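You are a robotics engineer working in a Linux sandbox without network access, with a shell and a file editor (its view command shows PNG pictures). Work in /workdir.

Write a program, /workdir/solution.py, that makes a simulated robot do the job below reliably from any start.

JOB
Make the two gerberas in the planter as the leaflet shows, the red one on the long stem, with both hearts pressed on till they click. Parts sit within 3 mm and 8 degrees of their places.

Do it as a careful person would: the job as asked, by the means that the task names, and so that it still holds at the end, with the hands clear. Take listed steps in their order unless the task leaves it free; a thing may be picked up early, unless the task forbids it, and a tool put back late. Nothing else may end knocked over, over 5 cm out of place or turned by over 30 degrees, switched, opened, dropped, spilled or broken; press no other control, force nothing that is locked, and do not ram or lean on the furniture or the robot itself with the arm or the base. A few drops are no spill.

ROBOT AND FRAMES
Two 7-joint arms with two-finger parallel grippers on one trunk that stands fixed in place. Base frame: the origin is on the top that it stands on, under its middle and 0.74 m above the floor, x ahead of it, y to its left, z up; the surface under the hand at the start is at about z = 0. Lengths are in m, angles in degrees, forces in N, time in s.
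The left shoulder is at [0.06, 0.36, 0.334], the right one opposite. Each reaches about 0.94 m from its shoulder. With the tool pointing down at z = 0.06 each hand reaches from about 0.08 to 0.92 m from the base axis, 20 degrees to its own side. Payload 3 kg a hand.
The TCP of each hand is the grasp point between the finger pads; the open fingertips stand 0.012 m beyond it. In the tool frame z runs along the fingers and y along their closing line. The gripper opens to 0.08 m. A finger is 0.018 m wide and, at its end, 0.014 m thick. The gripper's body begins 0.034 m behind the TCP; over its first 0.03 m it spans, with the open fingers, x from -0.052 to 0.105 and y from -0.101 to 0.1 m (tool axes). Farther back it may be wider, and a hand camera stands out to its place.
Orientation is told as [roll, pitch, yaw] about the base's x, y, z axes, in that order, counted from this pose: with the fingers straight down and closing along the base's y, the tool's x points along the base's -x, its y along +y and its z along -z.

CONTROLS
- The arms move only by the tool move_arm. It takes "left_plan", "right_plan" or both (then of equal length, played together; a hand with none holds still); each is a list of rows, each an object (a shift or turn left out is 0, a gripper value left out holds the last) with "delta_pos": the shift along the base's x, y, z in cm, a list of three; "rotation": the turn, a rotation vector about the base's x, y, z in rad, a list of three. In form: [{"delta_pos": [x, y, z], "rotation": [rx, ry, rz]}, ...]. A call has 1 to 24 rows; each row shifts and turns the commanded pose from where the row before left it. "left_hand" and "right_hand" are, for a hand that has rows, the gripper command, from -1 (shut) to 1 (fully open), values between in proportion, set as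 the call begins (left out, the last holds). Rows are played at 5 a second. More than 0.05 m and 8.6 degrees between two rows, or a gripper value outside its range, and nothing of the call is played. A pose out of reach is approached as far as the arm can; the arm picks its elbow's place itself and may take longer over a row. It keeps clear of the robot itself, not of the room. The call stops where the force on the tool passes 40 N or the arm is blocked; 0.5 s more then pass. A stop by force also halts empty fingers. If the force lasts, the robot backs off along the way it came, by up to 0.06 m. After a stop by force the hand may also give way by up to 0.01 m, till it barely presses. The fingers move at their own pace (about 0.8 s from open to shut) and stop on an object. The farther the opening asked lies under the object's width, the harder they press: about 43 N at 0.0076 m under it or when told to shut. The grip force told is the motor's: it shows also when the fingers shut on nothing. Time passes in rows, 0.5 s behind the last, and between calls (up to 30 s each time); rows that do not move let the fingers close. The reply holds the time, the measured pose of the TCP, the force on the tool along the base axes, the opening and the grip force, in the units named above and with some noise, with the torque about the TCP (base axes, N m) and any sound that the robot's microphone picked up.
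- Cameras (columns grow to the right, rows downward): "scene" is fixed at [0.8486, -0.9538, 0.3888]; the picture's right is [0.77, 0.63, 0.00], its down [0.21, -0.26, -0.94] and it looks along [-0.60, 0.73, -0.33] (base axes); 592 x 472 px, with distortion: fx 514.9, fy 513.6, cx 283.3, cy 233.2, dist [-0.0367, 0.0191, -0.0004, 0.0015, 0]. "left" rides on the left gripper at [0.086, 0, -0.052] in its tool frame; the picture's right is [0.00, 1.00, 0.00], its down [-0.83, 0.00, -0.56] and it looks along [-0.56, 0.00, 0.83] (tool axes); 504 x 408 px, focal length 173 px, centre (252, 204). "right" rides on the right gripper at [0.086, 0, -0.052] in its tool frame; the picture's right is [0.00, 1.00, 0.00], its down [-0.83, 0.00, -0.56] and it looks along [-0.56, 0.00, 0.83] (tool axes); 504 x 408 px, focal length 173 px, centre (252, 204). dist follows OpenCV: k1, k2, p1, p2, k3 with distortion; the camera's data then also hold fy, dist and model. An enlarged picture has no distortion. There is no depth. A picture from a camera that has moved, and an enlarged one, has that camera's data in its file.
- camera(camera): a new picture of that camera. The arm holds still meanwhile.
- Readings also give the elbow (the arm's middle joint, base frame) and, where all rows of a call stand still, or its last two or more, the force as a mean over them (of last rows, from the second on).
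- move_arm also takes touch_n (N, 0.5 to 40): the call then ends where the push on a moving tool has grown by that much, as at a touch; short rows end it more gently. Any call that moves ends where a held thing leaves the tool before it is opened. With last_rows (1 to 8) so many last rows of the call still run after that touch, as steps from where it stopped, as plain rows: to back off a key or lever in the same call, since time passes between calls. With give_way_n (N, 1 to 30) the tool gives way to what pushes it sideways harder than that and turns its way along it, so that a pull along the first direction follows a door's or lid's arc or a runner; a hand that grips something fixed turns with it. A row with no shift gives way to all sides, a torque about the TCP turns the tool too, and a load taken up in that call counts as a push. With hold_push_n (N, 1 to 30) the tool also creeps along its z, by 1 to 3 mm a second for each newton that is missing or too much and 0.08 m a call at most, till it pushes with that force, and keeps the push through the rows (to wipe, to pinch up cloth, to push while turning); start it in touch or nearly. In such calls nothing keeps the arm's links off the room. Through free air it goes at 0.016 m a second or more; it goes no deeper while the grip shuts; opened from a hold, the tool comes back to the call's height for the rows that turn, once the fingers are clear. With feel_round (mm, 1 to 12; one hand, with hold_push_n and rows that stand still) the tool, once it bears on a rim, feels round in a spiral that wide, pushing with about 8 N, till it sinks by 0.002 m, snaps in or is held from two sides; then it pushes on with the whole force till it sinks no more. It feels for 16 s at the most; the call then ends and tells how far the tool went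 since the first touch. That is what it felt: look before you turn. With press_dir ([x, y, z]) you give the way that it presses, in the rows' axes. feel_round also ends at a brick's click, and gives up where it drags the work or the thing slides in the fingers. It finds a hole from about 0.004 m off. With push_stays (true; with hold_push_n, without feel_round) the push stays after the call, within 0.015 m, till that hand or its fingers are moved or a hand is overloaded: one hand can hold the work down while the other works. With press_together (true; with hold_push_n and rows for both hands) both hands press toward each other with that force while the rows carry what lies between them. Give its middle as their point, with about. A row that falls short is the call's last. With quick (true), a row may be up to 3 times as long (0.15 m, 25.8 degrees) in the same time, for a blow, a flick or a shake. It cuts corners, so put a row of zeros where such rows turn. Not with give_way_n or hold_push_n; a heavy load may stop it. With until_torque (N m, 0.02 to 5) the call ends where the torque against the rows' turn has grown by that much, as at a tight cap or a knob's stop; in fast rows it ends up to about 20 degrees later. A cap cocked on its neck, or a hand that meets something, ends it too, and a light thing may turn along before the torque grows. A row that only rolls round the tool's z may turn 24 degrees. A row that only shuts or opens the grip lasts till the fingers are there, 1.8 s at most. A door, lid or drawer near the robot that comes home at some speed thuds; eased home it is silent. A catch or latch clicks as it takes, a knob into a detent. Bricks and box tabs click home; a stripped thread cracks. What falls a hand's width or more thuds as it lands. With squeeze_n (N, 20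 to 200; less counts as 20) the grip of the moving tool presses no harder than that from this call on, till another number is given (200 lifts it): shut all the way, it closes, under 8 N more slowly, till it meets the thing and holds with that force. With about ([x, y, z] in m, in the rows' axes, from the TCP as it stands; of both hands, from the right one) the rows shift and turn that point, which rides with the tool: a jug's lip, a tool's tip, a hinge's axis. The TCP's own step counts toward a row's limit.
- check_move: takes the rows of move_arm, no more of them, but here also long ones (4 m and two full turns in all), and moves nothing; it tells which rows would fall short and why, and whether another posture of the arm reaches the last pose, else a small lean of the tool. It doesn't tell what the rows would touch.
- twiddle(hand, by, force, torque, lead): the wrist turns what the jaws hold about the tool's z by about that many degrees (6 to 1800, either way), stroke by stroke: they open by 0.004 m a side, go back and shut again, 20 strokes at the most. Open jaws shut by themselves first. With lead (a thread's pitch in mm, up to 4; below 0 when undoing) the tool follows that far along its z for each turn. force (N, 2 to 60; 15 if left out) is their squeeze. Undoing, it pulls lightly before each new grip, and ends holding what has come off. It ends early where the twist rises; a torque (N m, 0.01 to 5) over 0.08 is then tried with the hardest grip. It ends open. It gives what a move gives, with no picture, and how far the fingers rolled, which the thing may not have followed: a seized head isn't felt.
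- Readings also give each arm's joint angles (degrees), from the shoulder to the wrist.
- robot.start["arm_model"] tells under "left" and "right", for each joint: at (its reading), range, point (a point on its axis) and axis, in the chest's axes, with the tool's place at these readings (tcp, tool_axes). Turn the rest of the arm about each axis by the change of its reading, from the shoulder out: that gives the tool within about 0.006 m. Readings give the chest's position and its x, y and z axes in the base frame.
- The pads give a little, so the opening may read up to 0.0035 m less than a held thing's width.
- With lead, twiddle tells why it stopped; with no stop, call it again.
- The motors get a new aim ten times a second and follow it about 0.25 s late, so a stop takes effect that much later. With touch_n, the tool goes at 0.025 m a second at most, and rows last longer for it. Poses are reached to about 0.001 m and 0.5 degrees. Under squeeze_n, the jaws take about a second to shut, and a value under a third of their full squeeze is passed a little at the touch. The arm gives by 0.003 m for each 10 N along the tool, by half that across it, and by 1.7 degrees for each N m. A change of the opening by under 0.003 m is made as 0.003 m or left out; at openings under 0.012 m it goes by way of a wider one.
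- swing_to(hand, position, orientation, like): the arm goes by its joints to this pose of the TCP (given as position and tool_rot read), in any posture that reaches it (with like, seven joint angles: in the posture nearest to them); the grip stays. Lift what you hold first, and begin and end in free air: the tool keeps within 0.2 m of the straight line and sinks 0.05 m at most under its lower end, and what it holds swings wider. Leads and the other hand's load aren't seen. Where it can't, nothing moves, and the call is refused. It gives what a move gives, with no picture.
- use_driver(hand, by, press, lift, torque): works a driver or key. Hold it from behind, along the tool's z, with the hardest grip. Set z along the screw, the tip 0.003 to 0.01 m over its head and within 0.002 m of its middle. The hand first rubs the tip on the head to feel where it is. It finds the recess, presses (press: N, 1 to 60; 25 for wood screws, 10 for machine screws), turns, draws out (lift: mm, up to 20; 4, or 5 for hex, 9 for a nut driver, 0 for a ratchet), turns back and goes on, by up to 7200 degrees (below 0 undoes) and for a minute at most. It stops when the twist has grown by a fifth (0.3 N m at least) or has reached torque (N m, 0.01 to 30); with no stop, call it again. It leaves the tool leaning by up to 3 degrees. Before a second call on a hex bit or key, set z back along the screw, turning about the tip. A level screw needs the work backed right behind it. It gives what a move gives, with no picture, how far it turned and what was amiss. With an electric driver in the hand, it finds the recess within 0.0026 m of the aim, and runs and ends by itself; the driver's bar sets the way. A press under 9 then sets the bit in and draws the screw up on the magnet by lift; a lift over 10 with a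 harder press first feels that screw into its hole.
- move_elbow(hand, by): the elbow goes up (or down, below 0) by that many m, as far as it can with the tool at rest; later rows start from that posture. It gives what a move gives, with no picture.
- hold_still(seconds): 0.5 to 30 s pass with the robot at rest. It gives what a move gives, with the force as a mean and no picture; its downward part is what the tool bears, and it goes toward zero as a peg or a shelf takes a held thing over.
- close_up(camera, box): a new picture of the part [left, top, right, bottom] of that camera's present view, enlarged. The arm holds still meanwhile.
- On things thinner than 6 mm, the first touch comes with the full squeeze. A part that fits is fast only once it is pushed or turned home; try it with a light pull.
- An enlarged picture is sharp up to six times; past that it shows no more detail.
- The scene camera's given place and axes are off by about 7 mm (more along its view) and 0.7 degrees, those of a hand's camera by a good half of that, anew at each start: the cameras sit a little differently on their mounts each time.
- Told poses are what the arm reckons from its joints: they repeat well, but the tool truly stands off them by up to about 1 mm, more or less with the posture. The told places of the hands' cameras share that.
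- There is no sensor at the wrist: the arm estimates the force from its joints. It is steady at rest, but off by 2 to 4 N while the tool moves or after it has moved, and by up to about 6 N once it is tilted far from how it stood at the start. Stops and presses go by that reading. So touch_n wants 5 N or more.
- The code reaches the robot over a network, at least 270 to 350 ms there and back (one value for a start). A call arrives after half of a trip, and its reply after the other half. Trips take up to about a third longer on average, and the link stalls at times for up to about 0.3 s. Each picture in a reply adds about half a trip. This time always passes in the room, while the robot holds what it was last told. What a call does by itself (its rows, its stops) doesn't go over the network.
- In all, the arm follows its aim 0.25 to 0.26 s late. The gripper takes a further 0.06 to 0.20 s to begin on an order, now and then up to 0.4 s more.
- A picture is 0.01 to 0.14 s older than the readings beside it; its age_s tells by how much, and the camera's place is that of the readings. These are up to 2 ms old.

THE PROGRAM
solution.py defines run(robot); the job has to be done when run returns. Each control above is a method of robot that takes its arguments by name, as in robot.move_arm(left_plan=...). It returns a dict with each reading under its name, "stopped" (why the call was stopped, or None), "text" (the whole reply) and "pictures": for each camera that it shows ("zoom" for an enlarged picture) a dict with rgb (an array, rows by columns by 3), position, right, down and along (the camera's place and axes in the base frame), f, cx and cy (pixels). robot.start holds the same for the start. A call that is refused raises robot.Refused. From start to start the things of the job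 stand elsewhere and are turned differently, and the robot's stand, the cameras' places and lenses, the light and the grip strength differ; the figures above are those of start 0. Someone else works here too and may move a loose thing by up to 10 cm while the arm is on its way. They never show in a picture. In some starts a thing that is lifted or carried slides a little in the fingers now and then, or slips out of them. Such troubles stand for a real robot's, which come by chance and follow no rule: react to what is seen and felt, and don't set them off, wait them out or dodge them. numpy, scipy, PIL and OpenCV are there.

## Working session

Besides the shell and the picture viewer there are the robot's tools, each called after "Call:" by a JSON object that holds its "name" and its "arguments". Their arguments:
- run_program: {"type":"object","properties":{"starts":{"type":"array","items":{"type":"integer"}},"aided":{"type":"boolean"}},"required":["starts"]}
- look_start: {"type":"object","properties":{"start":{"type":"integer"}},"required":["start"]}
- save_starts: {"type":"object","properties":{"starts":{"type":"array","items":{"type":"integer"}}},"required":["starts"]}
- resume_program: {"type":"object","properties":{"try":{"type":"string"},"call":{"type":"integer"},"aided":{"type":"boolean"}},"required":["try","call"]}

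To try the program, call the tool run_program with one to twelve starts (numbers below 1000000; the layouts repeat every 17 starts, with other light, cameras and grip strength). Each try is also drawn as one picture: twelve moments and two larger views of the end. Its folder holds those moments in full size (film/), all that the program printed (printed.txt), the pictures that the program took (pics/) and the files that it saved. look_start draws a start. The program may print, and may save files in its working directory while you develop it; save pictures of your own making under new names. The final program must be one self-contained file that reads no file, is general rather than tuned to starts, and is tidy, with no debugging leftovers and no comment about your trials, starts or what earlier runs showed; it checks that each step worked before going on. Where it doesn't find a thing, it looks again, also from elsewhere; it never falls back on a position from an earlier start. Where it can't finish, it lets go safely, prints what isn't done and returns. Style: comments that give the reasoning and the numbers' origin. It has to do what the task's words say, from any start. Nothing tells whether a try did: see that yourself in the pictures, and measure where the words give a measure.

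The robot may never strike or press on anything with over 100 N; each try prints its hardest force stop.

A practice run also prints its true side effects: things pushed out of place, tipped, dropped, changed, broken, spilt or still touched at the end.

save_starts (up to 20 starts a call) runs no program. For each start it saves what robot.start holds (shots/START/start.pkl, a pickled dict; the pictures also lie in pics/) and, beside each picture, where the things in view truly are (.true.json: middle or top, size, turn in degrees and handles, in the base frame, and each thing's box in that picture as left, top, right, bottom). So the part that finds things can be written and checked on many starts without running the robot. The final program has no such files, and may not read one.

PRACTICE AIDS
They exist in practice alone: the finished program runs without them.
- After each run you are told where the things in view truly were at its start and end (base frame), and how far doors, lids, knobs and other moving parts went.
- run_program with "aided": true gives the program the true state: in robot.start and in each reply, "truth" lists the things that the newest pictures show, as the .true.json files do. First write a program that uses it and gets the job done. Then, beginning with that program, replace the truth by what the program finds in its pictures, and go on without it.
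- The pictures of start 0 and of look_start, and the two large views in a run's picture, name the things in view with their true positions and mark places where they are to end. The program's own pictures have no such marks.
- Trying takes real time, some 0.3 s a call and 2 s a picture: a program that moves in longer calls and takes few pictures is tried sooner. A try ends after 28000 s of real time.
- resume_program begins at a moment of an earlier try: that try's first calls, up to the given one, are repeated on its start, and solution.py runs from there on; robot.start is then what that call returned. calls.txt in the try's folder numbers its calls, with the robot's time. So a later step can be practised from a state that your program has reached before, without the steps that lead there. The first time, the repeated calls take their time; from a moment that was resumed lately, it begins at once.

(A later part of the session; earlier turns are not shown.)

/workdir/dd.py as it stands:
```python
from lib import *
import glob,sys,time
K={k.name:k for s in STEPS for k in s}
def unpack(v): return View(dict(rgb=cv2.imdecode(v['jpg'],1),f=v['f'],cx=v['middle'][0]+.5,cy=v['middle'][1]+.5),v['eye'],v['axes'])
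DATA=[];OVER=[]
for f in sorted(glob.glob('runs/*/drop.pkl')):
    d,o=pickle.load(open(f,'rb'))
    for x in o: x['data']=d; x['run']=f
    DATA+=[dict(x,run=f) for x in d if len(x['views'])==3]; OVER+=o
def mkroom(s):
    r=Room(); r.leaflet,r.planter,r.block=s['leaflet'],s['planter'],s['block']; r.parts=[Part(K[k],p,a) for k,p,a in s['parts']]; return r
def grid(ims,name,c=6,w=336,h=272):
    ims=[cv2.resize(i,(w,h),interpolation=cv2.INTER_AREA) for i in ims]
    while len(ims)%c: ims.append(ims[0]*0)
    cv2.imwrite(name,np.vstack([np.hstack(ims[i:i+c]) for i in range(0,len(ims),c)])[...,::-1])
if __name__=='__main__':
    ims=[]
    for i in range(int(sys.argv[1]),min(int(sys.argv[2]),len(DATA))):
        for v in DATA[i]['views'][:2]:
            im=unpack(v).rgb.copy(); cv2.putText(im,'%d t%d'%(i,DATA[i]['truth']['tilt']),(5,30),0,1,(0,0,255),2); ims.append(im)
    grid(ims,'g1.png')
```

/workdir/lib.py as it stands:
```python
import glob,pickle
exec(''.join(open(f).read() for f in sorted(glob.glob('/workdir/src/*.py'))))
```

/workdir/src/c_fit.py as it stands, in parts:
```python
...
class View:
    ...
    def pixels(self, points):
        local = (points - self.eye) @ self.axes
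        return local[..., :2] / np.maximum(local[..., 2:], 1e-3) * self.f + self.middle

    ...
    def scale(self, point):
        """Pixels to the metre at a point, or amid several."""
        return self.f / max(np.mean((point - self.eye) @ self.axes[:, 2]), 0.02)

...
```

View /workdir/g1.png

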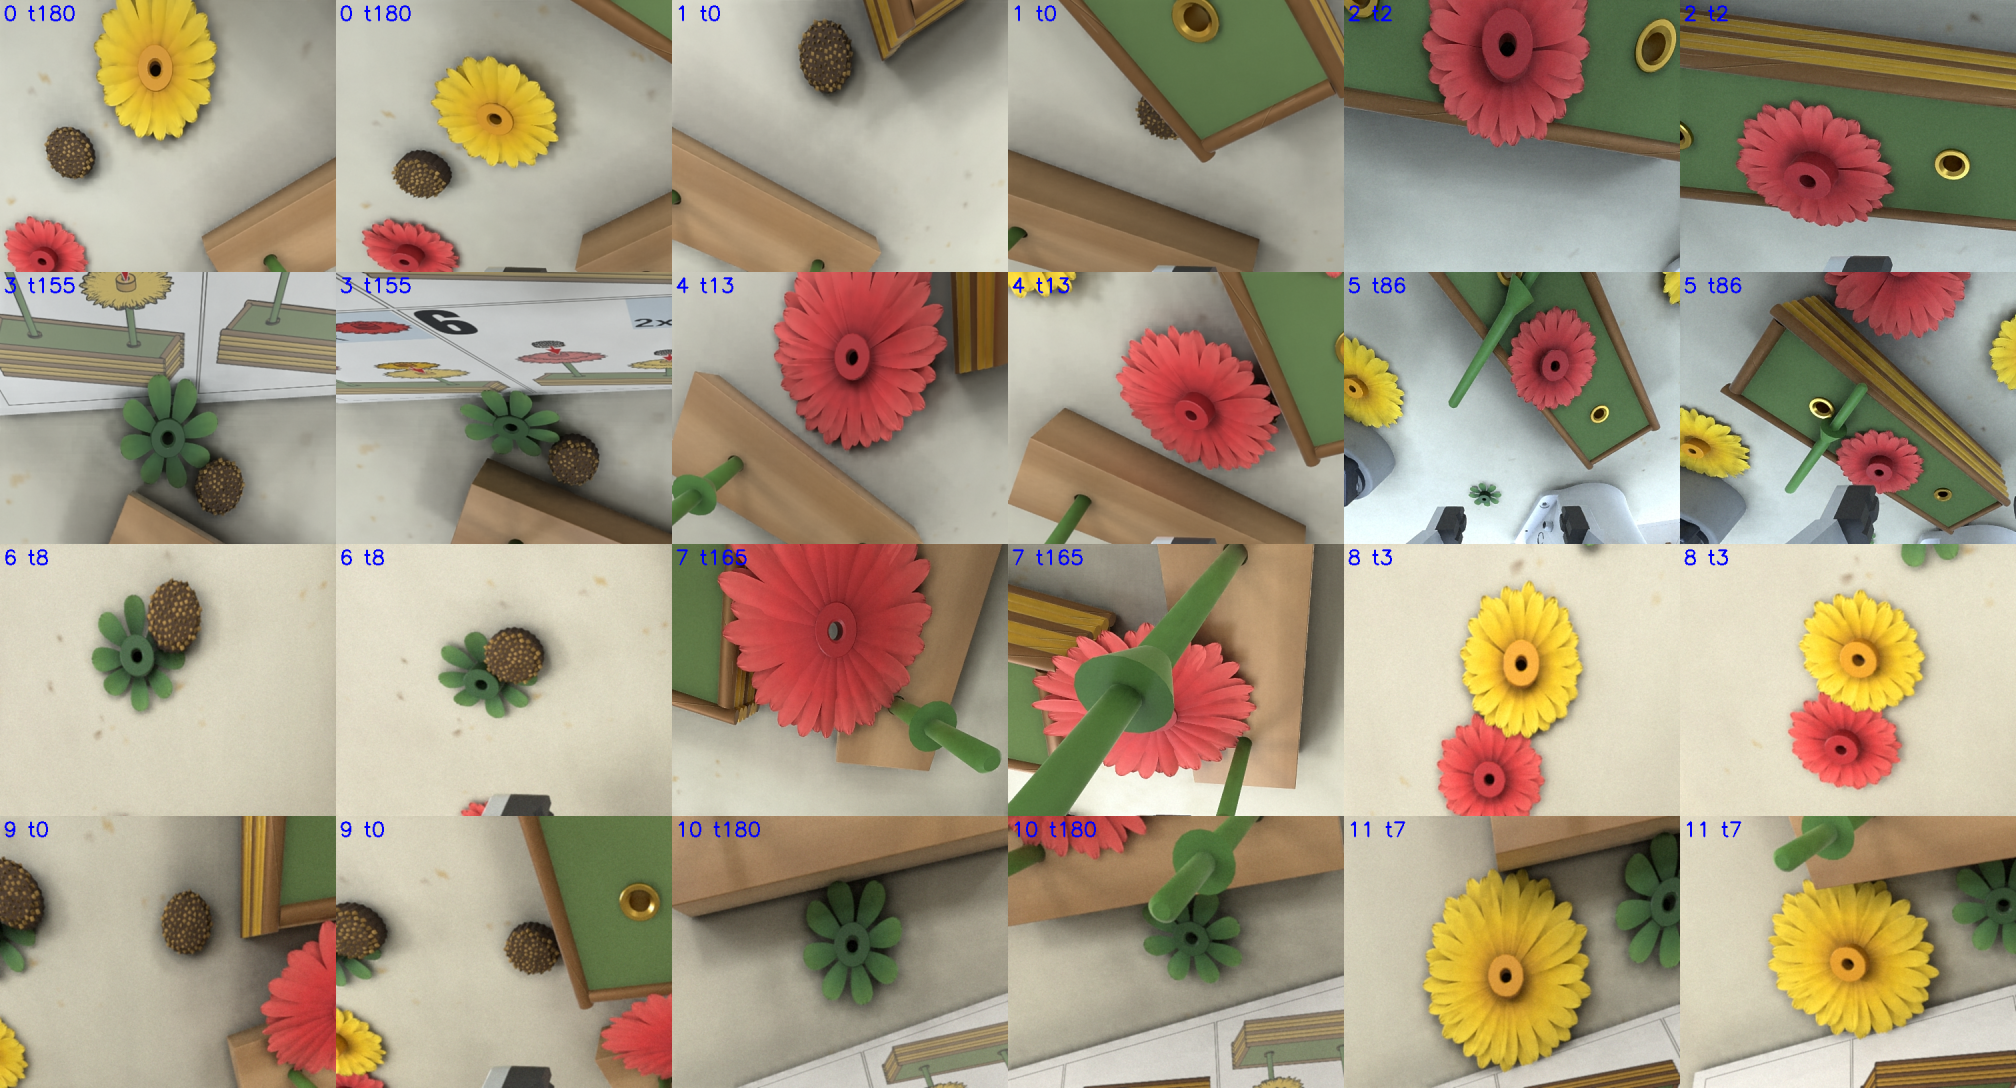

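View /workdir/start0/pics/000_scene.png

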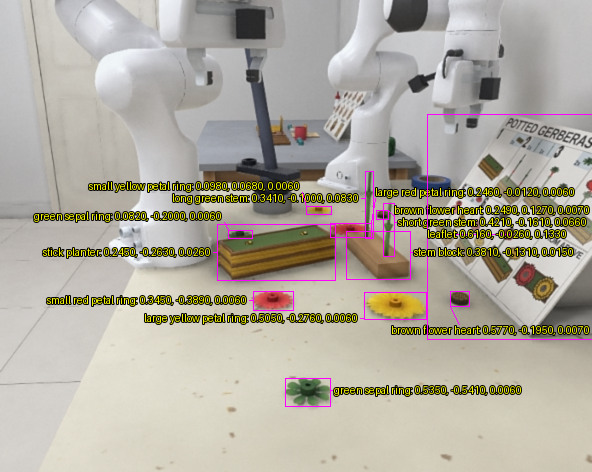

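```bash
cd /workdir; grep -l "left the tool\|slipped" runs/*/log.txt; for f in $(grep -l "left the tool\|slipped" runs/*/log.txt); do echo == $f; grep -n "left the tool\|slipped\|>>> odd" $f | cut -c1-230 | sed 's/ q=.*//' | uniq | head -12; done
```

```text
runs/018_start52/log.txt
runs/019_start52/log.txt
runs/020_start64/log.txt
runs/022_start67/log.txt
runs/024_start9/log.txt
runs/025_start108/log.txt
runs/026_start103/log.txt
runs/026_start107/log.txt
runs/026_start108/log.txt
== runs/018_start52/log.txt
208:145 253s swing_to left swing<follow<travel t=230.4 [0.1874,-0.1439,0.2681] [-2.3,0.1,169.2] F[0.3,-0.4,2.8] w=0.0
209:>>> the left arm's swing was stopped: stopped (left hand): the held thing left the tool; the commanded pose is now the measured one
210:>>> the sepal ring has slipped out of the fingers
652:452 793s swing_to left swing<follow<travel t=693.4 [0.2125,-0.0928,0.1626] [0.1,-0.2,-62.5] F[-0.5,1.5,1.4] w=0.0
653:>>> the left arm's swing was stopped: stopped (left hand): the held thing left the tool; the commanded pose is now the measured one
654:>>> the heart has slipped out of the fingers
== runs/019_start52/log.txt
232:217 370s move_arm left go t=346.1 [0.3167,-0.3455,0.0623] [-0.1,0.2,135.2] F[0.5,1.8,2.0] w=0.0
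346:323 549s move_arm left go t=516.5 [0.0589,-0.1761,0.1334] [0.2,-0.3,130.0] F[-0.8,2.9,1.3] w=0.0
== runs/020_start64/log.txt
541:367 648s swing_to left swing<follow<travel t=561.8 [0.1502,-0.1058,0.1651] [-1.4,-7.3,-121.2] F[-1.5,0.3,0.5] w=0.0
542:>>> the left arm's swing was stopped: stopped (left hand): the held thing left the tool; the commanded pose is now the measured one
543:>>> the heart has slipped out of the fingers
== runs/022_start67/log.txt
83:79 110s move_arm right go t=117.5 [0.0849,0.1503,0.1154] [0.0,14.3,5.0] F[-0.3,0.8,-0.5] w=0.0
630:599 857s move_arm left go t=861.6 [0.2011,-0.1985,0.0471] [-0.5,-0.1,-30.0] F[-1.3,0.3,0.5] w=0.0
== runs/024_start9/log.txt
150:150 244s swing_to left swing<follow<travel t=233.7 [0.1832,-0.1549,0.1431] [-0.1,0.1,-14.5] F[1.9,-0.6,0.6] w=0.0
== runs/025_start108/log.txt
236:184 444s move_arm right go<measure<place t=324.6 [0.2353,0.0908,0.2576] [0.0,0.1,129.9] F[-0.2,0.0,1.1] w=0.0
237:>>> the sepal ring has slipped out of the fingers
== runs/026_start103/log.txt
356:268 485s swing_to left swing<follow<travel t=423.1 [0.1822,-0.1942,0.2715] [-7.2,6.5,-110.6] F[0.2,0.0,0.9] w=0.0
357:>>> the small yellow ring has slipped out of the fingers
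== runs/026_start107/log.txt
191:148 304s move_arm left go<pick<pick t=245.1 [0.3439,-0.3852,0.1169] [-0.2,-0.1,130.1] F[-0.8,-0.7,-1.0] w=0.0
192:>>> the sepal ring has slipped out of the fingers
343:267 530s swing_to left swing<follow<travel t=452.1 [0.1725,-0.1991,0.2342] [-1.7,-0.1,-152.5] F[3.6,1.0,1.9] w=0.0
344:>>> the sepal ring has slipped out of the fingers
== runs/026_start108/log.txt
513:395 715s move_arm left go<pick<pick t=646.0 [0.2689,-0.2045,0.0889] [0.0,14.1,-95.0] F[-0.4,-0.1,-0.7] w=0.0
514:>>> the small red ring has slipped out of the fingers
557:432 765s swing_to left swing<follow<travel t=693.4 [0.1235,0.0734,0.2993] [-1.2,12.8,-86.6] F[-0.5,-0.4,1.0] w=0.0
558:>>> the small red ring has slipped out of the fingers
```

```bash
cd /workdir; python3 - <<'E'
from dd import *
ims=[]
for i in (12,1,6,5,13,14):
    d=DATA[i]
    for v in d['views']:
        v=unpack(v); c=np.array(d['truth']['centre']); p=v.pixels(c); s=v.scale(c)*(.03 if 'heart' in d['kind'] else .09)
        M=np.array([[168/s,0,168-p[0]*168/s],[0,168/s,136-p[1]*168/s]]); ims.append(cv2.warpAffine(v.rgb,M,(336,272),flags=cv2.INTER_CUBIC))
grid(ims,'g1.png')
E
```

```text
(no output)
```

View /workdir/g1.png

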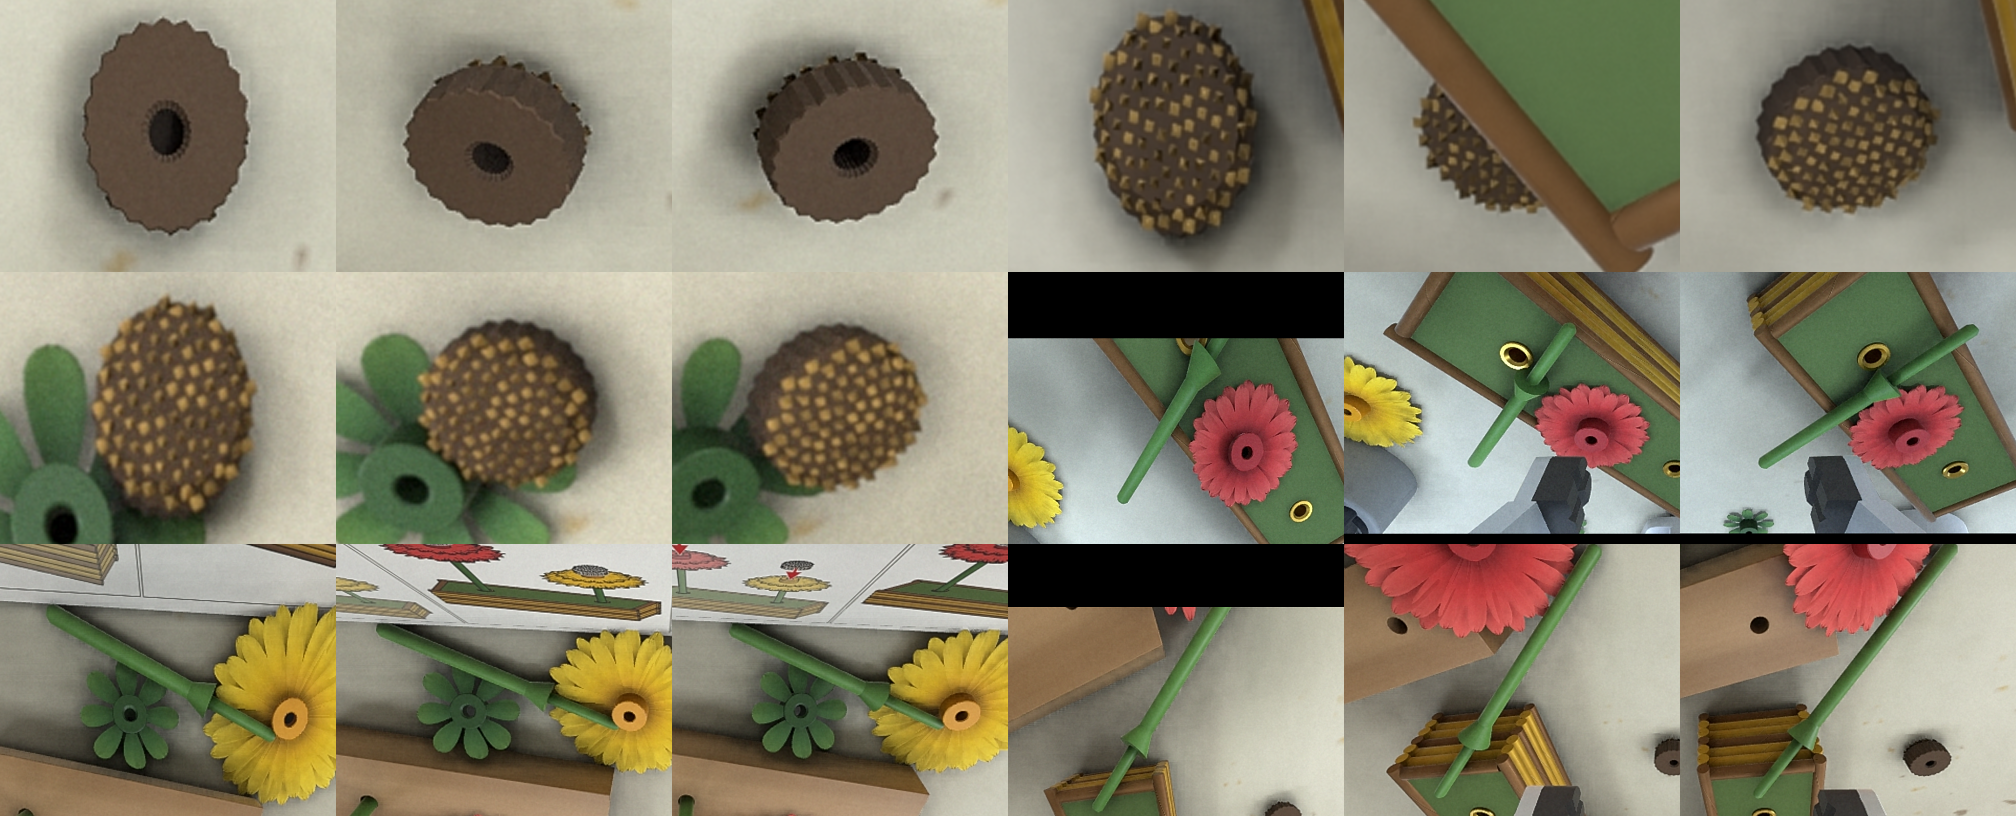

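```bash
cd /workdir; for r in runs/02[0256]_*; do echo "== $r: $(grep -h '^PICK\|^SLIDE\|slipped' $r/log.txt | awk '/^PICK/{printf "| %s %s ",$2,$3} /slipped/{printf "DROP "} /^SLIDE/{gsub(/[\[\]]/," "); if ($2*$2+$3*$3+$4*$4>0.6) printf "(%s %s %s) ",$2,$3,$4}')"; done
```

```text
== runs/020_start53: | short stem | long stem | sepal ring | sepal ring | sepal ring | large yellow | large red | large red | large red | large red | large red | large red 
== runs/020_start54: | short stem | long stem | sepal ring | sepal ring | sepal ring | large yellow | large red | small yellow | small yellow | small red | heart [ | heart [ (-0.23 -1.62 0.01) 
== runs/020_start56: | short stem | long stem | sepal ring | sepal ring | sepal ring | sepal ring | sepal ring | sepal ring | sepal ring 
== runs/020_start57: | heart [0.118 | heart [0.118 | heart [0.118 | heart [0.118 | heart [0.118 | heart [0.118 
== runs/020_start64: | short stem | long stem | sepal ring | sepal ring | large yellow | large red | small yellow | small red | heart [ | heart [ DROP | heart [ 
== runs/020_start67: | short stem | long stem (13.26 -0.2 0.14) (-5.18 0.01 0.06) (-0.92 0.09 0.49) 
== runs/022_start67: | sepal ring | large red | small red | sepal ring | large yellow | small yellow | heart  | heart  | long stem | short stem | sepal ring | large red | small red | large yellow | small yellow | heart  | heart  | long stem | short stem | sepal ring | large red | small red | large yellow | small yellow | heart  | sepal ring | heart  | long stem | sepal ring | large red | small red | large yellow | small yellow | heart  | sepal ring | heart  | short stem | long stem 
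== runs/025_start101: | short stem (-1.7 -0. 0.8) (-2. -0.1 1.5) | long stem (-2.7 0. 2.3) (-2.1 -0.1 -0.5) (7.2 0.2 0.4) (-1.9 -0.1 -2.4) (-4.7 -0.1 1.3) (4.8 0.1 1.2) (0. -0. -2.6) (-4.5 -0. 1.) (7.2 0.1 0.9) (-3.1 -0. -1.7) (-4.3 -0.1 0.8) (4. 0.1 2.3) (0.6 0. -3.2) 
== runs/025_start103: | short stem (-0.8 0.1 0.4) (0.2 0. 3.9) (-0.5 -0.1 -3.6) (-3.2 0. 10.) (-3.6 -0.1 -4.4) (2.9 0.1 -4.1) (-3.4 -0. 1.2) (-1.2 0.1 4.6) (-0.2 -0.2 3.4) (-1.8 0. 2.7) 
== runs/025_start107: | short stem (-2.1 0.1 2.3) | long stem (0.6 0. -0.6) (-4.3 -0.1 0.9) (0.4 0. 2.) (0.2 0. -2.2) (-0.4 0.1 -1.5) (3.9 0.1 3.4) (2.1 -0. 0.6) (-1.9 -0. 2.2) 
== runs/025_start108: | heart [0.119 | heart [0.119 | heart [0.119 | short stem | long stem (1. -0. -0.4) (-1.6 0.1 1.1) | sepal ring DROP | sepal ring | sepal ring | sepal ring | sepal ring | sepal ring | sepal ring 
== runs/026_start103: | short stem | long stem (-0. -0.2 1.1) | sepal ring | sepal ring | large yellow | large red | small yellow DROP | small yellow | small red | heart [ | heart [ 
== runs/026_start107: | short stem | long stem | sepal ring DROP | sepal ring | sepal ring | sepal ring DROP | sepal ring | sepal ring | sepal ring | sepal ring 
== runs/026_start108: | heart [0.119 | heart [0.118 | heart [0.118 | short stem | long stem (0. 0.3 -1.6) | sepal ring | sepal ring | large yellow | large red | small yellow | small red | small red DROP | small red DROP | small red | heart [ | heart [0.242 
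```

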